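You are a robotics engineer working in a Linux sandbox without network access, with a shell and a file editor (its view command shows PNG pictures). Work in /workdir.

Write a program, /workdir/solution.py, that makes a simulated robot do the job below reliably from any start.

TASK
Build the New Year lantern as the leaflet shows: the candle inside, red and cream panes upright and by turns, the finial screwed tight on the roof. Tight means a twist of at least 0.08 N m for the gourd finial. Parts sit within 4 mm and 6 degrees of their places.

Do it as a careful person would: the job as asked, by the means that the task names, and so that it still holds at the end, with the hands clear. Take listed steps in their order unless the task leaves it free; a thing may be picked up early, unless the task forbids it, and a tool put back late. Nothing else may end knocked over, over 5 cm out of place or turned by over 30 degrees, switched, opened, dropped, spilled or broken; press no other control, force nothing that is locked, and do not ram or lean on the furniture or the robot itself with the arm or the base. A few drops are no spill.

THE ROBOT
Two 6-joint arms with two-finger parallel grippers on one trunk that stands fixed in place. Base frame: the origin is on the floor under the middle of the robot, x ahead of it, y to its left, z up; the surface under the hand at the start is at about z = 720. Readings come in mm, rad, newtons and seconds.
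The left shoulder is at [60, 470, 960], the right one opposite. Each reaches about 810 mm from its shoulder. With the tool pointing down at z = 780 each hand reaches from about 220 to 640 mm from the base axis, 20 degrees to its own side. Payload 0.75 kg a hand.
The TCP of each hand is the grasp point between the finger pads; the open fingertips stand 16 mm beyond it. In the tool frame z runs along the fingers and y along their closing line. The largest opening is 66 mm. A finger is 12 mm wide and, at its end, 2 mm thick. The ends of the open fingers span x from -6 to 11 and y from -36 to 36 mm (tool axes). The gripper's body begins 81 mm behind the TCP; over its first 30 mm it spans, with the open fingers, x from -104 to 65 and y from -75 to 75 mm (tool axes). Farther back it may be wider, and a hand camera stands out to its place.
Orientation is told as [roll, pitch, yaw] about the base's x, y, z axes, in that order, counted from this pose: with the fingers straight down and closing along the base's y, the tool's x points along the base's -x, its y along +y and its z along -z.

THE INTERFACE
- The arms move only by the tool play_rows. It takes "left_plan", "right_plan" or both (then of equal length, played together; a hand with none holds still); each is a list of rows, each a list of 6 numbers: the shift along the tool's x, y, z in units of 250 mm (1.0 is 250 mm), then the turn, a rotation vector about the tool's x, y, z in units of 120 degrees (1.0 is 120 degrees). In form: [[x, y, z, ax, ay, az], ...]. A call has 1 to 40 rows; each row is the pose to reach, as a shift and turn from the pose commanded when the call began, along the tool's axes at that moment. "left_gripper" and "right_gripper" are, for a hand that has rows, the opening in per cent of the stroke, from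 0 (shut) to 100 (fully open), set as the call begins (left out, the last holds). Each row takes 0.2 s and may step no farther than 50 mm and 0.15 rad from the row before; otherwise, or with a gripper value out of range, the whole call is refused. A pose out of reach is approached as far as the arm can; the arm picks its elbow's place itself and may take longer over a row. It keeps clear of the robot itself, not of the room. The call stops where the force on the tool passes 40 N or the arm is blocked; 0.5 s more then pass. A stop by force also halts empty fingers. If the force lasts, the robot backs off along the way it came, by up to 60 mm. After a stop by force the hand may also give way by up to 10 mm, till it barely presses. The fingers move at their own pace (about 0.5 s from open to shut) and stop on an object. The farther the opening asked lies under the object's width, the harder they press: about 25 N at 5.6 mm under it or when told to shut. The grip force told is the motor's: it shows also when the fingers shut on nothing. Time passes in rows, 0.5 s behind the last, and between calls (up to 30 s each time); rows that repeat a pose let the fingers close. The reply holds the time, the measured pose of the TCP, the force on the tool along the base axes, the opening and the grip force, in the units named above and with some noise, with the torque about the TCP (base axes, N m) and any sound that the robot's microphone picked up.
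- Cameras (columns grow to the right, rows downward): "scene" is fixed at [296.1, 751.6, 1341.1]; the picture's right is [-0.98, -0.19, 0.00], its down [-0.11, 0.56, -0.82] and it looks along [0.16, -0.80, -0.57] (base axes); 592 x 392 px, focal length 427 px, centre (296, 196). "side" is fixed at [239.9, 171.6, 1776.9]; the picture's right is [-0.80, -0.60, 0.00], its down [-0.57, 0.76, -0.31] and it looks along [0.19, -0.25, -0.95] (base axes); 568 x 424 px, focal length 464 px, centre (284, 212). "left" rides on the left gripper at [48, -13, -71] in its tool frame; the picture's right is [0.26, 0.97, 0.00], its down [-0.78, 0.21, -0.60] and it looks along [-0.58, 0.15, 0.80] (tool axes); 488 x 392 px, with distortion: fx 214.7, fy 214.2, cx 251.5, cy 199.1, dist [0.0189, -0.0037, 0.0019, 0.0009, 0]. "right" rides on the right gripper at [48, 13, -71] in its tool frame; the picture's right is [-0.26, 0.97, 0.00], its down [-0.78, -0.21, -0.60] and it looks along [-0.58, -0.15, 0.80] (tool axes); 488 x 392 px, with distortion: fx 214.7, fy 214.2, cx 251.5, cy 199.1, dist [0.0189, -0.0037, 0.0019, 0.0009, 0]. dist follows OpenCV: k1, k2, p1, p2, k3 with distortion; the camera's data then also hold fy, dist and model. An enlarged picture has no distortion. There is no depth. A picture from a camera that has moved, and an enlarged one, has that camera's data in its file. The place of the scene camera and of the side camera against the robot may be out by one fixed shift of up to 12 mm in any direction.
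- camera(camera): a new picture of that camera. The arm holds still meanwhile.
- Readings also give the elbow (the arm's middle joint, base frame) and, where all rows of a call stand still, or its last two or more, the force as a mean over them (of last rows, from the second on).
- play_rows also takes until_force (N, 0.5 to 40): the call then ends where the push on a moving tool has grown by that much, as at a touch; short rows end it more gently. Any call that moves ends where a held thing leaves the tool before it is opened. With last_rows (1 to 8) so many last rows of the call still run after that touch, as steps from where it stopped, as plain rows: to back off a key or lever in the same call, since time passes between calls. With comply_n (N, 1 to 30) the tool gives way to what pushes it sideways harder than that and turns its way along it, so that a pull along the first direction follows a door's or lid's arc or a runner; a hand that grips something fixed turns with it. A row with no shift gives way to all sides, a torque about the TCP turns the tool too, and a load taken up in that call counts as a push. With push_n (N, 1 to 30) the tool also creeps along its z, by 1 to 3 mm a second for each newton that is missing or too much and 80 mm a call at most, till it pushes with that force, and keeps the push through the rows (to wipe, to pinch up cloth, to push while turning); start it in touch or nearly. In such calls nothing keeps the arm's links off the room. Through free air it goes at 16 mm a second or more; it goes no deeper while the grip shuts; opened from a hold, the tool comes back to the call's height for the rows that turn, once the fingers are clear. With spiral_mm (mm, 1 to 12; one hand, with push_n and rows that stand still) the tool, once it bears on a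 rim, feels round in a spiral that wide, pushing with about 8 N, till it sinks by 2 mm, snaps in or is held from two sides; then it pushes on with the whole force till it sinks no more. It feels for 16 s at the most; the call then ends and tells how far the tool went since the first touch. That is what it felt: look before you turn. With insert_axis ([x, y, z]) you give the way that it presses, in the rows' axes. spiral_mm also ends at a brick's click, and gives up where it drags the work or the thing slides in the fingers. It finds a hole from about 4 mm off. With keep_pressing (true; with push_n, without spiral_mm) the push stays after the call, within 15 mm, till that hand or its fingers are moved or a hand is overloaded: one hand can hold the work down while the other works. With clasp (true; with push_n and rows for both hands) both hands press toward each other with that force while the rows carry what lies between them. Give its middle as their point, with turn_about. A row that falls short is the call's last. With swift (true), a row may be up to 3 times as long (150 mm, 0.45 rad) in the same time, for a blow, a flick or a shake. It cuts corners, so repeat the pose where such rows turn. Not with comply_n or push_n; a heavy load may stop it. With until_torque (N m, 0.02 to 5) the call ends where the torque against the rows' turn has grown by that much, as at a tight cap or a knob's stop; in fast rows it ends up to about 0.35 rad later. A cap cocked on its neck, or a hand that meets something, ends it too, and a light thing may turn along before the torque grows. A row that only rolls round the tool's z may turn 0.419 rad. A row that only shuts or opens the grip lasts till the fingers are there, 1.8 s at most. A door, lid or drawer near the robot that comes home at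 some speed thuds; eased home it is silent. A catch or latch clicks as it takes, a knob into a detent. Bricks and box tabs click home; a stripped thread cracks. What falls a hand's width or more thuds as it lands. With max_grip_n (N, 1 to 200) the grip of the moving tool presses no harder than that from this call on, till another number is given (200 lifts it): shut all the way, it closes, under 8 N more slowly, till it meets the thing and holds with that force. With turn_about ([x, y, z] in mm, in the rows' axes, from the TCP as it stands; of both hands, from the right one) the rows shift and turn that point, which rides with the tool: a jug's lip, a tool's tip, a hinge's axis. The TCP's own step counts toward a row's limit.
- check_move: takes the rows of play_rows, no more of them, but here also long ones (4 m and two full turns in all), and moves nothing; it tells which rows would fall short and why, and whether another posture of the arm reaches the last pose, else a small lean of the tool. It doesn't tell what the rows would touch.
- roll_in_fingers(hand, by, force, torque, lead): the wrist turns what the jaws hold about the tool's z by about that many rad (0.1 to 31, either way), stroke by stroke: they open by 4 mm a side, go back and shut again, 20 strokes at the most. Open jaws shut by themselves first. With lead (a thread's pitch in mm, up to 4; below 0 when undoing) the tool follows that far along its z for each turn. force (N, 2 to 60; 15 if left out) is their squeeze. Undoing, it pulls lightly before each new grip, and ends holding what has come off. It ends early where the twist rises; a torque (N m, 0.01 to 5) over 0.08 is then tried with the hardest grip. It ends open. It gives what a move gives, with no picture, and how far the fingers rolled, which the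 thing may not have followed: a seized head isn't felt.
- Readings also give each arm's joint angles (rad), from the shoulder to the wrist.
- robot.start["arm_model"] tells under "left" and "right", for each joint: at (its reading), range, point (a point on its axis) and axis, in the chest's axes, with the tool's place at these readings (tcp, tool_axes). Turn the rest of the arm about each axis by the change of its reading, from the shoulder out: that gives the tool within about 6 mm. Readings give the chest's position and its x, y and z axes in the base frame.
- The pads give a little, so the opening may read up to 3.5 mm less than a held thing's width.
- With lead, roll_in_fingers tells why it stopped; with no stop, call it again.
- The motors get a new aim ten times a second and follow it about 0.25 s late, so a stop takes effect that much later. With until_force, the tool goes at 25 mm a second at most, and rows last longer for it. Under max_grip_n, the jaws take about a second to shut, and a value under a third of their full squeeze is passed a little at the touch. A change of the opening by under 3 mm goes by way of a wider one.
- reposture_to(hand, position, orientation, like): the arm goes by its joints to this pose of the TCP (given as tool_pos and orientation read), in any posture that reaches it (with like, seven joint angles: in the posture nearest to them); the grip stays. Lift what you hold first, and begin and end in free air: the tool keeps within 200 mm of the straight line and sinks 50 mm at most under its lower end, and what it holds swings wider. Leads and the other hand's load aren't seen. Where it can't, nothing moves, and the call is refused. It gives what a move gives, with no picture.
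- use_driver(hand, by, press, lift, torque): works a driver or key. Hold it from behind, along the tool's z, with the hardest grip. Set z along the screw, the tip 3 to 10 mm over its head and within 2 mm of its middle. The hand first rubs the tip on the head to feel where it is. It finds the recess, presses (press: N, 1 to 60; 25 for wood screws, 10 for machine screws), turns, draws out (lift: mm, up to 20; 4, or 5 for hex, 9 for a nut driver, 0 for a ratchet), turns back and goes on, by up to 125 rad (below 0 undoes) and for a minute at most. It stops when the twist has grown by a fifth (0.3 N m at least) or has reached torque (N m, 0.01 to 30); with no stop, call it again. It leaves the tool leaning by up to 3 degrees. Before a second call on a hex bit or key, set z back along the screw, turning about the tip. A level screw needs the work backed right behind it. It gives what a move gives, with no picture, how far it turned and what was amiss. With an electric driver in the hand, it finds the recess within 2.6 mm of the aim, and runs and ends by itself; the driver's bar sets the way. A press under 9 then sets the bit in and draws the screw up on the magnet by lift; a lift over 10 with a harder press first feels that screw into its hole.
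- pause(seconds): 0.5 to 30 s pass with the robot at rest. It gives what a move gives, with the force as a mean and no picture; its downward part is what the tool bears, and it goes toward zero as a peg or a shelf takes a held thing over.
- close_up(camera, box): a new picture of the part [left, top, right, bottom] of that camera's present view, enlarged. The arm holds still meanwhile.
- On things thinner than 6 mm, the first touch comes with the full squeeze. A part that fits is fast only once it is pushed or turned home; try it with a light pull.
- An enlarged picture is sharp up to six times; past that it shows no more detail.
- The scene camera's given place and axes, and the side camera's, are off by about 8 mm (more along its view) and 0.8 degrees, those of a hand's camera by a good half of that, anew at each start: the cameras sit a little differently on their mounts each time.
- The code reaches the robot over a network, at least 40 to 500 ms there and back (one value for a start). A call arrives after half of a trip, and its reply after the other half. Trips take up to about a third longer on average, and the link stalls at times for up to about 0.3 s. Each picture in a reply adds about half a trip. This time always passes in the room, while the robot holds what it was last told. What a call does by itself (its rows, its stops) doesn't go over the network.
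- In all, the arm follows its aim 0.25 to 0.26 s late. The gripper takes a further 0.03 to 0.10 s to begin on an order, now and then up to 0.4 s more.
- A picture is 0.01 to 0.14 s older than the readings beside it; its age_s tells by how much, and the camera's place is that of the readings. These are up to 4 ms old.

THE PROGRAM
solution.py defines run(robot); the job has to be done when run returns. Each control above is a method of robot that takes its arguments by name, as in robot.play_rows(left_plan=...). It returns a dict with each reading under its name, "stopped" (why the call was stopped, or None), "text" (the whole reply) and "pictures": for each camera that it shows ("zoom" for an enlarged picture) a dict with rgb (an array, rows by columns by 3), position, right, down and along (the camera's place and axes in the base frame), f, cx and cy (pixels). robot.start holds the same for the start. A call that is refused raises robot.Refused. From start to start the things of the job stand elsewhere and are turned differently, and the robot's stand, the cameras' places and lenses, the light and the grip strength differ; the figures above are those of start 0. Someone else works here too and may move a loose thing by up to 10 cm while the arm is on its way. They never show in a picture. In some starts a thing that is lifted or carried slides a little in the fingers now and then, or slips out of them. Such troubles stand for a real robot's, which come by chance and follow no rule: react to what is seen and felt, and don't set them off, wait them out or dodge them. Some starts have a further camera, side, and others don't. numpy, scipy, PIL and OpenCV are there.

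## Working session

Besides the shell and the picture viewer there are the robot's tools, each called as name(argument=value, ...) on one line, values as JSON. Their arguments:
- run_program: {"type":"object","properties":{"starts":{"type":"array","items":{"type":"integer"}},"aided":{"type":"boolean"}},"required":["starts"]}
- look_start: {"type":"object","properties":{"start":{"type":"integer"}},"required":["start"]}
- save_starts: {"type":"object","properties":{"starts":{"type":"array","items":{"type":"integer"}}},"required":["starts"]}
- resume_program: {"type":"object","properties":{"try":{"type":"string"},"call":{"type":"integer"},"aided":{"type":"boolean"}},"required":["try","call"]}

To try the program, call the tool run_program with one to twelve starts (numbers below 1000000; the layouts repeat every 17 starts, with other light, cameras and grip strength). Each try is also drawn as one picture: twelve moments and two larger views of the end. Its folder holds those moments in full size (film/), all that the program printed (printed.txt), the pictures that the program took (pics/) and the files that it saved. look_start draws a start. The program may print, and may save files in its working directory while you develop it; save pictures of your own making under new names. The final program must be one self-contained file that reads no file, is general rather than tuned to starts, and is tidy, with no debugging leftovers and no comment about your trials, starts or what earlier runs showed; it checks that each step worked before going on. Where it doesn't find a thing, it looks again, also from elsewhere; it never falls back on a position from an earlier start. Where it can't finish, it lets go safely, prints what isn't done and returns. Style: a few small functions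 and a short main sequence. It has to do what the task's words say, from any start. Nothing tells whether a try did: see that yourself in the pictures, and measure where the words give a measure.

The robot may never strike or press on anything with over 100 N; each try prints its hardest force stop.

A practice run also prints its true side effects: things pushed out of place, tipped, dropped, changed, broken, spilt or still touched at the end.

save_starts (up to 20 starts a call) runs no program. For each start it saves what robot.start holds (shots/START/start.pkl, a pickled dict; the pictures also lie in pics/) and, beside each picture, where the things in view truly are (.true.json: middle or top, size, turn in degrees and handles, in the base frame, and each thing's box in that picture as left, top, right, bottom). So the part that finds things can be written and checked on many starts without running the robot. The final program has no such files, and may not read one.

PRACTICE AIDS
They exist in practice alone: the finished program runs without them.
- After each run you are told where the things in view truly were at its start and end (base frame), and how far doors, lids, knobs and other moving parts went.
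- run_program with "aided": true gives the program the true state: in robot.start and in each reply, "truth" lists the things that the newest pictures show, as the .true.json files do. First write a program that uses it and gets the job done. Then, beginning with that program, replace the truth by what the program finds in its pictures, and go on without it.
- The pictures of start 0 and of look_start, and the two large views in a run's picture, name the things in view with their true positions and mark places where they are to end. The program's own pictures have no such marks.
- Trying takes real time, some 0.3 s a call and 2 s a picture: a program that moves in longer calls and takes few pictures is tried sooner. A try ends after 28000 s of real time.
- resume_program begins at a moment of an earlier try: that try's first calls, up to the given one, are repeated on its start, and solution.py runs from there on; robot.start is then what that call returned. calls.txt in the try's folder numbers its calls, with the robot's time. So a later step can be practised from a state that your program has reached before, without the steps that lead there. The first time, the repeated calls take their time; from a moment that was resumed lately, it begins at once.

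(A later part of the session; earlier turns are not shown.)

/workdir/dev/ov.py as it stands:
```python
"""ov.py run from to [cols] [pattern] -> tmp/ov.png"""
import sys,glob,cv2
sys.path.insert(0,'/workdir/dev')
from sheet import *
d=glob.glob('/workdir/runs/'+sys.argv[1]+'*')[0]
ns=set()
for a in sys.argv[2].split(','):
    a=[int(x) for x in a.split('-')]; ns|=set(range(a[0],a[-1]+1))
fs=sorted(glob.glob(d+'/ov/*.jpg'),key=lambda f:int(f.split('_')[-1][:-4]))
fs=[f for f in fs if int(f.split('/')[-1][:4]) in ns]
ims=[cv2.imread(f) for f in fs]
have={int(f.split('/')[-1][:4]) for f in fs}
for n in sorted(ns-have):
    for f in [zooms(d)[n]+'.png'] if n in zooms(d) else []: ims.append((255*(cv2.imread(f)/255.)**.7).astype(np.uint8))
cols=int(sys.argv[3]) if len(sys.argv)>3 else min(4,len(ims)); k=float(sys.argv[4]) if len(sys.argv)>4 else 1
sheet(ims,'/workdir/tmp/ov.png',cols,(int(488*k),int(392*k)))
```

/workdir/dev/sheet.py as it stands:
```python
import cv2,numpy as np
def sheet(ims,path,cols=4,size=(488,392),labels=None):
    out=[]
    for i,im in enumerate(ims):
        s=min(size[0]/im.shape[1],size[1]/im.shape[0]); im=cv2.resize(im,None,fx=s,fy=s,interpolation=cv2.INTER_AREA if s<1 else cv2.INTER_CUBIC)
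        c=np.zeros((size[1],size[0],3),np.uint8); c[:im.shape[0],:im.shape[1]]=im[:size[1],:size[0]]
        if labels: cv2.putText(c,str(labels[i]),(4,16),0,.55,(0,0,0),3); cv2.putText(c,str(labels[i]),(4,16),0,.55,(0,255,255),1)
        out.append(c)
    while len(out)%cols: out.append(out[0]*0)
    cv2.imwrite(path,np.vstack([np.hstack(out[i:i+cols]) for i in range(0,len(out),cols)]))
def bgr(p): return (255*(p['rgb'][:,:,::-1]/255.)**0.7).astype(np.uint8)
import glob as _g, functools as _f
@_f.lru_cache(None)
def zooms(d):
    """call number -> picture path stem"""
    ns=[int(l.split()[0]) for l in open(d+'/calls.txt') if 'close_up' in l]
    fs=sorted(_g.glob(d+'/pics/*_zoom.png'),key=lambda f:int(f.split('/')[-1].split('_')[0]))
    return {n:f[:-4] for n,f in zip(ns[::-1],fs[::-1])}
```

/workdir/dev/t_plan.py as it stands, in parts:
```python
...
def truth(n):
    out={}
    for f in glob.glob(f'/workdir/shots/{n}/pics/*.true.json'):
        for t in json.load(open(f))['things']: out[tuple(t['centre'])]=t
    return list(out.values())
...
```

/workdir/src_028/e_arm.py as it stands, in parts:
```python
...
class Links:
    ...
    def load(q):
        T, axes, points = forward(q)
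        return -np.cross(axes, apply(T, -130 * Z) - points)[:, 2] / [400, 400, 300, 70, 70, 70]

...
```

```bash
cd /workdir; for w in direct slow narrow cage6 cage7up squeeze soft steps_; do echo $w $(grep -h "TRIAL $w " runs/029_*/log.txt | awk '{for(i=1;i<=NF;i++) if($i=="T") c[$(i+1)]++} END{for(k=0;k<5;k++) printf "T%d:%d ",k,c[k]}'); done; for w in slow narrow cage6 soft squeeze steps_ cage7up; do echo $w; grep -h "TRIAL $w " runs/029_*/log.txt | awk '{printf "%s>%s(%s,%s) ",$7,$12,$10,$16}'; echo; done
```

```text
direct T0:2 T1:3 T2:2 T3:0 T4:1
slow T0:2 T1:11 T2:5 T3:11 T4:3
narrow T0:0 T1:15 T2:10 T3:6 T4:1
cage6 T0:2 T1:5 T2:6 T3:10 T4:9
cage7up T0:20 T1:8 T2:1 T3:1 T4:2
squeeze T0:4 T1:11 T2:7 T3:4 T4:6
soft T0:5 T1:11 T2:8 T3:4 T4:4
steps_ T0:5 T1:7 T2:5 T3:2 T4:13
slow
4.7>3.6(-0.7,-1.2) -4.4>-0.5(0.1,1.1) 2.9>-2.5(-0.0,-2.3) -3.0>-2.5(-0.1,-1.8) 3.0>-0.5(-0.0,0.6) -1.8>3.7(-0.7,1.8) 4.5>1.0(-0.6,-0.2) -3.6>-0.0(0.4,1.1) -3.0>0.9(0.0,0.6) 4.4>3.0(-0.3,-0.3) 3.0>0.9(-0.2,-0.0) -2.6>1.5(-0.0,1.2) -3.2>1.0(-0.4,0.9) -3.0>1.1(-0.5,0.0) -3.0>2.8(-0.8,-0.0) 3.0>-1.8(-0.1,-0.6) 2.4>-2.8(0.2,-0.6) 4.4>3.3(-0.6,-0.7) 2.7>-1.9(0.1,-0.3) -3.0>-2.4(0.1,0.6) 1.5>-2.4(-0.0,-0.4) 2.1>-2.8(-0.1,-0.7) 4.5>3.7(-1.0,-1.5) -4.3>-0.4(-0.5,0.0) 2.0>-2.3(-0.1,-0.8) 4.6>-0.1(-0.5,-1.7) 3.6>3.0(-0.5,-0.9) 3.0>-0.7(-0.2,-1.4) 4.2>3.6(-0.6,-1.2) 4.6>3.5(-0.6,-1.9) 3.0>-0.4(-0.6,-0.9) 3.0>-3.6(0.7,-1.1) 
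narrow
3.6>1.4(-0.5,-0.0) 3.0>-1.3(-0.2,-1.5) -2.5>3.2(-0.6,0.0) -2.5>4.0(-0.8,-1.1) 3.0>2.4(-0.5,0.6) 3.7>-0.6(0.1,-0.7) -3.0>1.0(-0.4,-0.4) 3.0>-2.6(0.0,1.0) -3.0>-0.6(0.0,0.1) 3.0>-1.2(-0.1,-0.3) -3.0>1.7(-0.0,1.2) 1.5>-0.7(0.0,-0.2) -3.0>1.2(-0.5,1.0) 3.0>-1.3(-0.6,-0.3) 2.8>-1.7(-0.1,-0.7) -1.8>1.5(-0.7,0.5) -2.8>-0.6(-0.3,-0.3) 3.3>-0.6(-0.3,-0.6) -1.9>-0.6(-0.3,0.3) -2.4>-2.6(0.0,0.9) -2.4>2.7(-0.8,0.6) -2.8>-0.9(-0.5,0.0) 3.7>-1.7(-0.1,-1.3) 3.0>-1.7(-0.1,-0.6) -2.3>1.2(-0.4,0.3) -3.0>1.0(-0.3,0.0) 3.0>2.6(-0.4,0.0) -3.0>-3.1(0.1,0.2) 3.6>-2.0(0.2,-0.8) 3.5>-1.8(-0.0,-1.3) 3.0>-1.5(-0.1,-1.3) -3.6>2.8(-0.5,1.2) 
cage6
1.4>2.3(-0.5,-0.2) -1.3>-2.8(0.0,-1.1) 3.2>4.7(-0.9,-0.2) 4.0>1.3(-0.7,-1.6) 2.4>-2.7(0.1,-0.4) -3.0>-3.2(0.0,0.4) 3.0>2.4(-0.5,0.4) -2.6>-0.8(0.2,0.5) 3.0>4.4(-0.5,0.4) 3.0>0.2(-0.3,0.2) 1.7>1.7(-0.0,0.6) -3.0>-0.6(0.1,0.5) -3.0>-0.2(-0.5,-0.1) -1.3>-4.0(-0.0,-0.6) -1.7>2.3(-0.6,0.1) 1.5>-2.6(0.0,-0.4) -3.0>2.7(-0.5,0.1) 3.0>3.9(-0.7,0.2) -3.0>-3.6(-0.1,-0.6) -2.6>-2.8(-0.0,0.4) 2.7>3.6(-0.8,-0.5) 3.0>3.4(-0.9,-0.8) -1.7>3.1(-0.8,0.3) -1.7>-0.6(-0.6,-0.2) -3.0>-2.9(0.0,0.2) -3.0>-1.9(0.0,-0.4) 2.6>4.5(-0.8,0.2) -3.1>-1.8(0.3,0.4) -2.0>2.2(-0.4,0.7) -1.8>-2.7(0.2,0.4) -1.5>4.5(-0.8,0.2) 2.8>-0.0(-0.6,-0.2) 
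soft
-3.0>2.4(-0.6,-0.8) 3.0>1.3(-0.7,-1.4) 3.9>1.4(-0.6,-1.4) -3.0>2.2(-0.4,0.1) 2.9>1.2(-0.7,-1.0) 2.1>-1.8(-0.0,-0.7) -2.8>2.4(-0.5,0.6) 4.5>1.2(-0.5,-0.9) 3.8>0.9(-0.2,0.6) 1.6>0.1(0.2,0.8) 2.0>1.8(-0.0,0.1) 4.4>-0.7(0.1,0.1) 3.0>0.8(-0.6,-0.1) 3.0>-0.2(-0.6,-0.2) 1.9>-2.4(-0.0,-0.4) 3.0>0.7(-0.6,-0.5) 3.0>3.6(-0.7,-0.2) 3.9>0.3(-0.0,-0.4) -4.2>1.7(-0.3,1.1) -3.0>1.2(-0.5,-0.3) 2.9>3.1(-0.8,-0.3) 3.0>-2.2(0.0,-1.1) 3.2>4.5(-1.1,-0.7) 2.7>4.2(-1.1,-0.3) 3.0>1.6(-0.3,0.6) -3.0>2.0(-0.4,0.8) -3.0>1.7(-0.3,0.3) 1.9>4.0(-0.7,-0.3) 3.0>3.7(-0.6,-0.0) -2.3>0.2(-0.1,0.9) 3.0>-0.3(-0.4,0.3) -3.0>2.2(-0.4,0.1) 
squeeze
3.0>1.2(-0.8,-1.2) 3.0>1.2(-0.8,-0.7) 3.0>3.9(-0.8,-1.5) -2.7>0.9(-0.3,0.5) 3.0>2.9(-0.7,0.5) -3.0>2.1(-0.4,0.2) -3.0>-2.8(0.1,-0.7) 3.0>4.5(-0.8,0.6) 4.4>3.8(-0.5,-0.2) -3.0>1.6(-0.0,0.8) 3.0>2.0(-0.1,0.3) 3.0>4.4(-0.5,0.9) -3.0>-1.3(-0.5,-0.6) -3.0>0.8(-0.5,-0.5) -3.0>1.9(-0.6,-0.6) 3.0>0.5(-0.6,-0.1) 3.0>1.0(-0.4,0.1) 3.0>3.9(-0.7,0.1) -3.0>-4.2(0.2,-0.3) 3.0>-0.5(-0.3,0.1) -3.0>2.9(-0.9,-0.2) -4.3>-0.3(-0.5,0.2) 3.0>3.2(-0.9,-0.2) -4.3>2.7(-0.8,-0.3) -3.0>-0.7(0.1,0.3) 3.0>-0.6(0.1,0.6) -3.0>0.1(0.1,0.2) -3.0>1.9(-0.3,-0.0) -2.1>-0.3(-0.4,0.5) 3.0>-2.3(0.2,0.1) 3.0>-0.5(-0.3,0.0) -3.0>-0.0(-0.2,-0.0) 
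steps_
2.4>4.7(-1.0,0.0) -3.0>-4.4(0.6,-0.8) 1.4>2.9(-0.6,-1.8) 2.2>1.0(-0.7,0.2) -3.0>-1.8(-0.1,-0.8) -1.8>4.5(-0.9,1.5) 2.4>-3.6(0.1,-1.0) 3.0>-0.0(0.5,0.5) -3.0>-0.6(-0.0,-0.2) -3.0>4.4(-0.5,0.6) 1.8>0.1(0.2,0.1) 3.0>-2.6(0.4,0.8) -3.0>-3.2(-0.0,-0.6) 3.0>-0.2(-0.6,-0.2) -2.4>0.4(-0.6,-0.0) 3.0>-0.2(-0.7,-0.2) 3.6>2.4(-0.4,-0.4) -3.0>4.4(-0.8,0.7) 1.7>2.7(-0.5,-0.4) 3.0>-0.3(-0.1,-0.3) 3.1>2.1(-0.7,-0.2) -2.2>4.5(-1.2,-0.3) 4.5>-4.3(0.3,-0.7) 4.2>1.1(-1.0,-0.8) 1.6>4.6(-0.8,-0.0) 2.0>3.6(-0.6,0.1) 1.7>1.1(-0.5,-0.8) 4.0>3.8(-0.7,0.2) 3.7>4.2(-0.7,-0.4) -3.0>4.6(-0.9,-0.1) 3.0>0.2(-0.2,-0.0) 2.2>0.4(-0.6,0.3) 
cage7up
3.0>0.6(-0.6,-0.6) 2.3>0.5(-0.6,-0.6) -2.8>0.5(-0.5,-0.1) 4.7>-2.7(0.1,-0.3) -2.7>-0.5(0.2,0.3) -3.2>-0.5(-0.1,0.6) 2.4>0.4(-0.5,-1.0) 3.0>0.0(-0.2,1.6) 4.4>-0.6(0.1,-0.2) -3.0>0.4(0.2,0.1) 1.7>-0.1(-0.2,0.7) 3.0>0.2(-0.4,0.6) -3.0>0.5(-0.5,-0.5) -4.0>0.6(-0.4,0.0) 2.3>-1.0(-0.6,0.5) -2.6>1.1(-0.6,0.3) 1.6>-0.4(-0.1,0.1) 2.7>0.4(-0.4,0.7) 3.9>0.4(-0.7,-1.1) -3.6>0.4(-0.1,-0.3) 3.6>0.1(-0.9,-0.5) 3.4>-4.3(0.3,-1.4) 3.1>0.4(-0.8,-1.2) 3.0>-4.3(0.3,-0.7) -2.9>-0.1(0.3,0.8) -1.9>0.1(0.1,0.6) 4.5>-0.5(0.2,-0.2) -1.8>0.8(-0.4,0.0) 2.2>0.1(-0.2,0.1) -2.7>-0.0(-0.3,0.2) 4.5>0.2(-0.5,-0.7) 3.0>-0.4(-0.6,-0.4) 
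```

```bash
cd /workdir && for r in 17 19 22 24 31; do echo == $r; awk '/STEP put_finial/{f=1} f' runs/028_start$r/log.txt | grep -E "roll (0.03|1.60)|bear 2" | sed -E 's/^\[([0-9]+) [^]]*\] +/\1 /; s/force.* w /w /; s/moved.*//; s/torque \[[^,]*, [^,]*, /tz /; s/lag [-0-9.]+ //; s/grip [0-9.]+$//' | tr '\n' ';' | sed 's/roll //g; s/q6 [-0-9.]* -> //g' | cut -c1-1100; echo; done
```

```text
== 17
585 0.03 -2.673 tz 0.03] w 35.8 ;589 0.03 -2.652 tz 0.0] w 35.8 ;593 0.03 -2.615 tz 0.05] w 35.8 ;597 0.03 -2.587 tz 0.04] w 35.8 ;602 grip bear 20.0 ;603 1.60 -0.996 tz 0.03] w 13.7 ;604 1.60 0.607 tz 0.06] w 13.7 ;606 1.60 2.042 tz 0.0] w 13.7 ;607 grip bear 25 ;608 0.03 2.054 tz 0.18] w 13.7 ;612 0.03 2.094 tz 0.1] w 13.7 ;616 0.03 2.117 tz 0.15] w 13.7 ;620 0.03 2.146 tz 0.07] w 13.7 ;624 0.03 2.174 tz 0.14] w 13.9 ;628 0.03 2.208 tz 0.11] w 13.9 ;632 0.03 2.240 tz 0.15] w 13.9 ;636 0.03 2.264 tz 0.17] w 13.9 ;

== 19
568 0.03 -2.666 tz 0.0] w 35.9 ;572 0.03 -2.631 tz 0.0] w 35.9 ;576 0.03 -2.609 tz 0.07] w 35.9 ;580 0.03 -2.578 tz 0.07] w 35.9 ;585 grip bear 20.0 ;586 1.60 -0.984 tz 0.03] w 13.9 ;587 1.60 0.616 tz 0.04] w 13.9 ;589 1.60 2.158 tz 0.01] w 13.9 ;590 grip bear 25 ;591 0.03 2.169 tz 0.14] w 13.9 ;595 0.03 2.200 tz 0.11] w 14.0 ;599 0.03 2.231 tz 0.16] w 14.0 ;603 0.03 2.261 tz 0.17] w 14.1 ;607 0.03 2.292 tz 0.19] w 14.1 ;611 0.03 2.327 tz 0.11] w 14.3 ;615 0.03 2.353 tz 0.13] w 14.3 ;619 0.03 2.381 tz 0.11] w 14.3 ;623 0.03 2.411 tz 0.2] w 14.4 ;627 0.03 2.444 tz 0.14] w 14.4 ;

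== 22
584 0.03 -2.671 tz 0.04] w 35.8 ;588 0.03 -2.645 tz 0.03] w 35.8 ;592 0.03 -2.613 tz 0.03] w 35.8 ;596 0.03 -2.578 tz 0.04] w 35.8 ;601 grip bear 20.0 ;602 1.60 -0.985 tz 0.01] w 13.8 ;603 1.60 0.611 tz 0.03] w 13.8 ;605 1.60 2.119 tz -0.02] w 14.1 ;606 grip bear 25 ;607 0.03 2.138 tz 0.16] w 14.1 ;611 0.03 2.163 tz 0.14] w 14.1 ;615 0.03 2.196 tz 0.18] w 14.1 ;619 0.03 2.225 tz 0.15] w 14.1 ;623 0.03 2.256 tz 0.15] w 14.1 ;627 0.03 2.283 tz 0.14] w 14.1 ;631 0.03 2.318 tz 0.18] w 14.1 ;635 0.03 2.343 tz 0.18] w 14.1 ;639 0.03 2.377 tz 0.17] w 14.1 ;

== 24
594 0.03 -2.678 tz 0.02] w 36.0 ;598 0.03 -2.643 tz 0.03] w 36.0 ;602 0.03 -2.618 tz 0.01] w 36.0 ;606 0.03 -2.588 tz -0.03] w 36.0 ;611 grip bear 20.0 ;612 1.60 -0.990 tz 0.05] w 14.0 ;613 1.60 0.603 tz 0.03] w 14.0 ;614 1.60 2.202 tz 0.17] w 14.2 ;621 0.03 -2.664 tz 0.04] w 36.1 ;625 0.03 -2.634 tz 0.02] w 36.1 ;629 0.03 -2.605 tz 0.0] w 36.1 ;633 0.03 -2.573 tz 0.02] w 36.1 ;638 grip bear 20.0 ;640 1.60 -2.534 tz 0.04] w 13.9 ;641 grip bear 25 ;642 0.03 -2.512 tz 0.1] w 14.0 ;646 0.03 -2.490 tz 0.14] w 14.0 ;650 0.03 -2.463 tz 0.12] w 14.0 ;654 0.03 -2.427 tz 0.17] w 14.0 ;658 0.03 -2.402 tz 0.15] w 14.0 ;

== 31
619 0.03 -2.673 tz 0.08] w 35.6 ;623 0.03 -2.641 tz 0.03] w 35.6 ;627 0.03 -2.613 tz 0.03] w 35.6 ;631 0.03 -2.583 tz 0.03] w 35.6 ;636 grip bear 20.0 ;637 1.60 -0.983 tz 0.06] w 13.9 ;638 1.60 0.620 tz 0.06] w 13.9 ;640 1.60 2.078 tz 0.0] w 13.9 ;641 grip bear 25 ;642 0.03 2.089 tz 0.16] w 13.9 ;646 0.03 2.119 tz 0.16] w 13.9 ;650 0.03 2.150 tz 0.19] w 13.9 ;654 0.03 2.186 tz 0.17] w 13.9 ;658 0.03 2.211 tz 0.19] w 13.9 ;662 0.03 2.244 tz 0.15] w 13.9 ;666 0.03 2.270 tz 0.18] w 13.9 ;
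```

```bash
cd /workdir && awk '/STEP put_crown/{f=1} f' runs/028_start31/log.txt | grep -v "STATE" | head -42 | cut -c1-180; grep -n "^47[3-7]" runs/028_start31/calls.txt | cut -c1-250; python3 dev/ov.py 028_start31 471-480 4
```

```text
[469 794 2059] STEP put_crown
[470 801 2069]   travel r [ 167. -264. 1020.] err [ 0.2  0.4 -0.6] [0.1 0.  0.3] q [ 1.22 -0.77  2.43 -0.26  0.68  0.29] cpu 0.1
[470 801 2069] FIT crown14
[470 801 2069] TAKE crown14 at [686.89 337.08 730.6 ] cost 0.77
[470 801 2069]   plan l tilt 30 z 10 q [-0.13  1.18  0.93  0.09  0.54 -0.17] goal [291.75 -72.92 867.82] [-0.99  0.92  0.93 -0.38  0.87  0.77]
[471 808 2078]   travel l [691. 398. 784.] err [ 1.  -1.5  1.8] [-0.1 -0.2  0.2] q [-0.12  1.11  0.93  0.06  0.6  -0.17] cpu 0.1
[472 808 2080]     measure l crown14 score 0.79 amount 819 f 253 moved [-0.8 -0.7 -0.2] [0.2 0.4 0.1] sd [1.5 1.4 1.1] [2. 2. 1.]
[473 810 2084]      move l 6 by [  0.  59.  -7.   9. -41. -13.] miss [-0.9  2.2 -6.5  5.   5.8 -4.9]
[474 810 2086]     measure l crown14 score 0.71 amount 480 f 244 moved [-0.2 -0.1 -0. ] [0.1 0.  0.1] sd [0.4 0.3 0.4] [0.2 0.2 0.2]
[474 810 2086]    steer l crown14 True before [-0.8 -0.  -0. ] [-0.2  0.1 -0. ] after [-0.9  0.1  0.1] [-0.1  0.  -0. ]
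[474 810 2086]   steered True
[475 812 2089]   grip l 0 width 10.9 force 33.1 moved [ 0.1  0.1 -0.3] [-0.1  0.1 -0. ]
[476 815 2099] SLIPPED the crown slipped out crown14 believed [687.47 335.99 778.14] width 0.0
[476 815 2099] FIND AGAIN crown14 [687.47 335.99 778.14]
[477 819 2107]   travel l [553. 358. 985.] err [-1.5 -1.4 -0.7] [-0.  -0.2 -0.1] q [-0.22  0.44  1.36 -0.02  0.89 -0.03] cpu 0.0
[478 819 2109]  guesses left crown 4 [0.44 0.44 0.41 0.41]
[479 819 2112]   confirm crown [695.  347.5 733. ] True 0.76 [695.52 347.44 729.27]
[479 819 2112] FOUND AGAIN [695.52 347.44 729.27]
[479 819 2112] FIT crown14
[479 819 2112] TAKE crown14 at [695.52 347.44 729.27] cost 1.01
[479 819 2112]   plan l tilt 30 z 10 q [-0.11  1.23  0.8   0.08  0.71 -0.27] goal [291.76 -72.94 867.88] [-0.99  0.92  0.93 -0.37  0.87  0.77]
[480 824 2121]   travel l [697. 410. 780.] err [-0.8 -0.5 -1.2] [-0.   0.  -0.1] q [-0.1   1.18  0.77  0.04  0.78 -0.26] cpu 0.1
[481 824 2123]     measure l crown14 score 0.78 amount 863 f 256 moved [-1.3 -0.9 -0.5] [0.2 0.4 0.1] sd [1.5 1.4 1. ] [2. 2. 1.]
[482 827 2128]      move l 7 by [ -5.  48.  25.  10. -66. -14.] miss [-0.6  3.5  1.2  2.9 -7.7 -3.3]
[483 827 2131]     measure l crown14 score 0.67 amount 483 f 242 moved [ 0.   0.3 -0.6] [ 0.1 -0.2  0. ] sd [0.4 0.3 0.4] [0.2 0.2 0.2]
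[483 827 2131]    steer l crown14 True before [ 0.5 -0.1  2. ] [-0.  -0.2 -0. ] after [ 0.3 -0.3  1.5] [ 0.  -0.1 -0.1]
[483 827 2131]   steered True
[484 834 2148]   grip l 0 width 14.5 force 33.3 moved [ 0.4 -2.1 -0.8] [-0.   0.1  0.7]
[485 835 2151]   grip l 28 width 28.4 force 0.0 moved [0.2 1.6 0.1] [ 0.1  0.3 -0.6]
[486 838 2155]      move l 7 by [  0. -65.   7.  -5.  58.   7.] miss [-0.2 -1.7 -4.4 -3.7  6.2  3. ]
[486 838 2155] FITTED False crown14 at [695.69 347.01 737.74] in host [694.64 346.61 728.82] off 776.3 lean 7.2
[486 838 2155]       TRUE lantern crown [692.0, 344.0, 739.0] yaw 1.0 tilt 8 [714.0, 763.0]
[486 838 2155]       TRUE lantern base [292.0, -77.0, 739.0] yaw -150.0 tilt 0 [720.0, 758.0]
[486 838 2155] FIT crown14
[486 838 2155] TAKE crown14 at [694.64 346.61 728.82] cost 1.01
[486 838 2155]   plan l tilt 30 z 10 q [-0.11  1.23  0.8   0.08  0.72 -0.27] goal [291.84 -72.98 867.86] [-0.99  0.92  0.93 -0.37  0.87  0.77]
[487 839 2159]      move l 2 by [  4.  17. -23.   5.   1.  -0.] miss [  1.9   4.5 -10.4  -6.   11.1   5.7]
[487 839 2159]   travel l [696. 409. 779.] err [-0.2  0.4  0.2] [ 0.1  0.3 -0. ] q [-0.1   1.19  0.76  0.03  0.8  -0.26] cpu 0.0
[488 839 2162]     measure l crown14 score 0.49 amount 854 f 258 moved [-3.5 -1.4 -0.3] [ 0.2  2.7 -2.2] sd [1.1 1.1 0.4] [2. 2. 1.]
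[489 842 2168]      move l 6 by [  1.  70. -34. -32.   1.  57.] miss [  0.7   3.2 -10.5  -3.4   8.3   2.8]
[490 842 2170]     measure l crown14 score 0.44 amount 493 f 244 moved [-0.2  0.5  0.1] [ 0.3 -0.1 -0.1] sd [0.5 0.4 0.4] [0.2 0.3 0.2]
[490 842 2170]    steer l crown14 False before [-1.2 -0.2 -0.5] [ 0.1  0.1 -0. ] after [-1.2 -0.2 -0.5] [ 0.1  0.1 -0. ]
473:473 810.2 s play_rows
474:474 810.4 s close_up
475:475 812.1 s play_rows
476:476 814.8 s play_rows
477:477 819.0 s play_rows
```

View /workdir/tmp/ov.png

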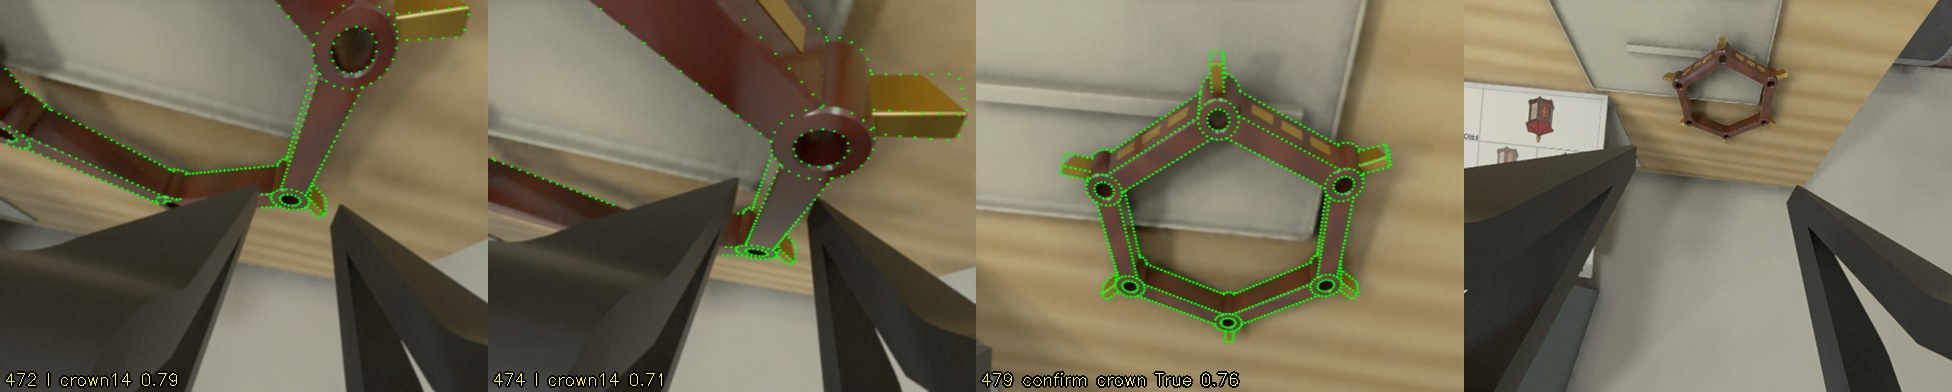

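```bash
cd /workdir && for r in runs/028_* runs/023_*; do awk '/STEP fetch_finial/{f=1} /STEP put_posts|STEP put_finial/{f=0} f' $r/log.txt | awk -v r=${r:5} '/TAKE finial/{printf "\n%s %s %s %s ", r,$7,$8,$9} /plan l/{printf "tilt %s z %s ",$7,$9} /grip l 0/{printf "w %s F %s ",$8,$10} /lifted/{g=1; sub(/.*thing/,""); printf "%s ",$0; next} g&&/measure l finial/{sub(/.*moved/,""); sub(/sd.*/,""); printf "after carry moved %s",$0; g=0}'; done; echo; ls runs/028_start23/pics | head -3; python3 - <<'E'
import pickle
f=open('/workdir/runs/028_start23/truth.pkl','rb')
seen=set()
while True:
    try: n,c,t=pickle.load(f)
    except EOFError: break
    for x in t:
        if x['name'] not in seen: seen.add(x['name']); print(n,x)
E
```

```text
028_start17 [666.11 114.88 721.6 tilt 46 z 31 w 13.9 F 33.4  [ 0.23 -0.17 30.78] lean 1.1 after carry moved  [-0.1  0.2 -0.1] [ 0.6  0.4 -0.1] 
028_start18 [662.1 191.35 721.77] tilt 38 z 11 w 23.5 F 32.7  [-0.05  0.07 12.21] lean 2.1 after carry moved  [ 0.5  0.  -0.3] [ 0.1 -1.4 -0.1] 
028_start19 [744.73 243.87 722.69] tilt 49 z 31 w 13.8 F 28.0  [-0.66  0.22 30.82] lean 1.4 after carry moved  [ 0.4 -0.1 -0.2] [-0.1 -1.  -0. ] 
028_start20 [749.34 305.83 721.77] tilt 46 z 31 w 13.8 F 32.9  [ 0.1  -0.02 31.15] lean 0.7 after carry moved  [ 0.4 -0.  -0.3] [ 0.2  0.  -0. ] 
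028_start22 [756.35 294.48 721.29] tilt 46 z 31 w 13.4 F 30.4  [-0.08  0.1  30.78] lean 0.6 after carry moved  [-0.1 -0.1 -0.1] [-0.2  0.7  0.1] 
028_start23 [671.21 61.02 722.97] tilt 49 z 31 w 13.6 F 31.3  [-0.12  0.15 31.2 ] lean 0.8 
028_start23 [607.41 -16.93 723.25] tilt 49 z 31 after carry moved  [ 0.3  4.2 -1. ] [-0. -0.  0.] 
028_start23 [608.46 -18.2 722.98] tilt 49 z 31 
028_start23 [607.31 -16.24 722.96] tilt 49 z 31 
028_start23 [608.4 -19.3 722.61] tilt 49 z 31 
028_start23 [612.57 -18.01 722.47] tilt 52 z 31 
028_start23 [608.5 -19.52 722.56] tilt 49 z 31 
028_start23 [607.76 -18.97 722.66] tilt 49 z 31 
028_start23 [608.47 -18.4 723.17] tilt 49 z 31 
028_start23 [608.28 -18.29 722.88] tilt 49 z 31 
028_start23 [608.78 -19.19 722.91] tilt 49 z 31 
028_start23 [608.79 -18.53 723.3 tilt 49 z 31 
028_start23 [608.63 -18.13 722.92] tilt 49 z 31 
028_start23 [608.25 -17.8 722.98] tilt 49 z 31 
028_start24 [675.28 219.49 724.16] tilt 38 z 11 w 24.2 F 24.1  [-0.56  0.09 11.54] lean 2.4 after carry moved  [ 0.4 -0.1 -0.3] [-0.3 -1.   0.1] 
028_start25 [676.22 262.49 724.4 tilt 30 z 11 w 23.6 F 32.7  [-0.19  0.08 10.99] lean 0.2 after carry moved  [-0.4 -0.1  0.2] [-0.1  1.1  0.1] 
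028_start27 [682.42 191.68 722.09] tilt 38 z 11 w 24.3 F 20.1  [-0.33  0.22 12.37] lean 0.4 after carry moved  [ 0.9 -0.4 -0.2] [-1.  -2.6 -0.2] 
028_start29 [674.21 160.21 724.55] tilt 38 z 11 w 23.8 F 30.9  [ 0.62 -0.29 12.68] lean 0.7 after carry moved  [-0.2  0.1 -0.1] [0.3 1.  0.1] 
028_start31 [670.38 168.68 724.4 tilt 38 z 11 w 23.8 F 33.3  [-0.06  0.03 10.61] lean 0.3 after carry moved  [-0.2 -0.  -0. ] [-0.1  0.6  0.2] 
028_start33 [675.98 256.64 724.24] tilt 30 z 11 w 23.8 F 33.0  [ 0.79 -0.17 12.66] lean 0.6 after carry moved  [-0.2 -0.1 -0. ] [-0.   0.7  0.2] 
023_start0 [666.09 114.63 722.3 tilt 44 z 11 w 24.1 F 25.3  [-1.21  0.68 10.4 ] lean 3.2 after carry moved  [ 0.4  0.1 -0.1] [ 0.6 -0.3 -0.2] 
023_start1 [662.13 192.1 722.63] tilt 38 z 11 w 23.8 F 33.3  [-0.57  0.6   9.73] lean 0.8 after carry moved  [-0.   0.  -0.2] [0.5 0.3 0. ] 
023_start10 [681.45 193.36 722.73] tilt 38 z 11 w 24.3 F 24.1  [ 0.52 -0.29 12.08] lean 0.3 after carry moved  [-0.3  0.1 -0.1] [0.4 0.8 0. ] 
023_start12 [674.03 160.58 725.16] tilt 38 z 11 w 23.8 F 32.3  [-0.5  0.3 12.3] lean 1.0 after carry moved  [-0.5  0.1  0.3] [-0.2  0.2  0.1] 
023_start13 [671.36 74.7 721.59] tilt 49 z 31 w 13.9 F 19.6  [-0.49  0.37 30.98] lean 0.5 after carry moved  [-0.1 -0.  -0.2] [-0.   0.5  0.1] 
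023_start15 [674.79 169.6 725.33] tilt 38 z 11 w 23.6 F 33.3  [ 0.69 -0.4  11.35] lean 0.8 after carry moved  [-0.4  0.2  0.1] [ 0.2  0.6 -0. ] 
023_start16 [675.5 256.99 724.78] tilt 38 z 11 w 24.0 F 33.5  [ 0.38 -0.04 12.3 ] lean 0.2 after carry moved  [-0.4 -0.1  0.2] [-0.4  0.6  0.1] 
023_start2 [742.92 245.35 721.91] tilt 49 z 31 w 13.7 F 33.2  [ 0.34 -0.13 30.38] lean 0.9 after carry moved  [-0.2 -0.  -0.1] [-0.2  0.6  0.1] 
023_start4 [669.78 263.32 724.61] tilt 30 z 11 w 23.5 F 33.0  [-0.68  0.24  8.97] lean 2.2 after carry moved  [ 0.8 -0.2 -0.5] [-0.4 -1.1  0.2] 
023_start6 [669.18 60.36 722.88] tilt 52 z 31 w 13.9 F 21.5  [-0.25  0.11 31.39] lean 1.7 after carry moved  [-0. -0. -0.] [-0.5 -0.9 -0. ] 
023_start9 [744.71 267.19 722.56] tilt 49 z 31 w 13.7 F 33.2  [-0.29  0.04 30.31] lean 0.3 after carry moved  [ 0.2 -0.1 -0.2] [-0.1 -0.1 -0. ] 
000_left.json
000_left.png
000_right.json
1 {'name': 'lantern base', 'centre': [535.0, -50.0, 739.0], 'size': [172.0, 149.0, 38.0], 'yaw': -90.0, 'tilt': 0, 'foot_top_z': [720.0, 758.0]}
1 {'name': 'lantern post', 'centre': [450.0, 365.0, 798.0], 'size': [13.0, 13.0, 144.0], 'yaw': -90.0, 'tilt': 0, 'foot_top_z': [726.0, 870.0]}
1 {'name': 'lantern crown', 'centre': [674.0, 359.0, 739.0], 'size': [186.0, 164.0, 18.0], 'yaw': -101.0, 'tilt': 8, 'foot_top_z': [713.0, 764.0]}
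1 {'name': 'battery candle', 'centre': [520.0, 170.0, 761.0], 'size': [38.0, 38.0, 73.0], 'yaw': -90.0, 'tilt': 0, 'foot_top_z': [725.0, 798.0]}
1 {'name': 'red lantern pane', 'centre': [442.0, -283.0, 787.0], 'size': [50.0, 5.0, 124.0], 'yaw': -90.0, 'tilt': 3, 'foot_top_z': [725.0, 849.0]}
1 {'name': 'cream lantern pane', 'centre': [442.0, -447.0, 787.0], 'size': [50.0, 5.0, 124.0], 'yaw': -90.0, 'tilt': 3, 'foot_top_z': [725.0, 849.0]}
1 {'name': 'lantern roof', 'centre': [616.0, -365.0, 765.0], 'size': [176.0, 152.0, 81.0], 'yaw': -90.0, 'tilt': 0, 'foot_top_z': [725.0, 806.0]}
```

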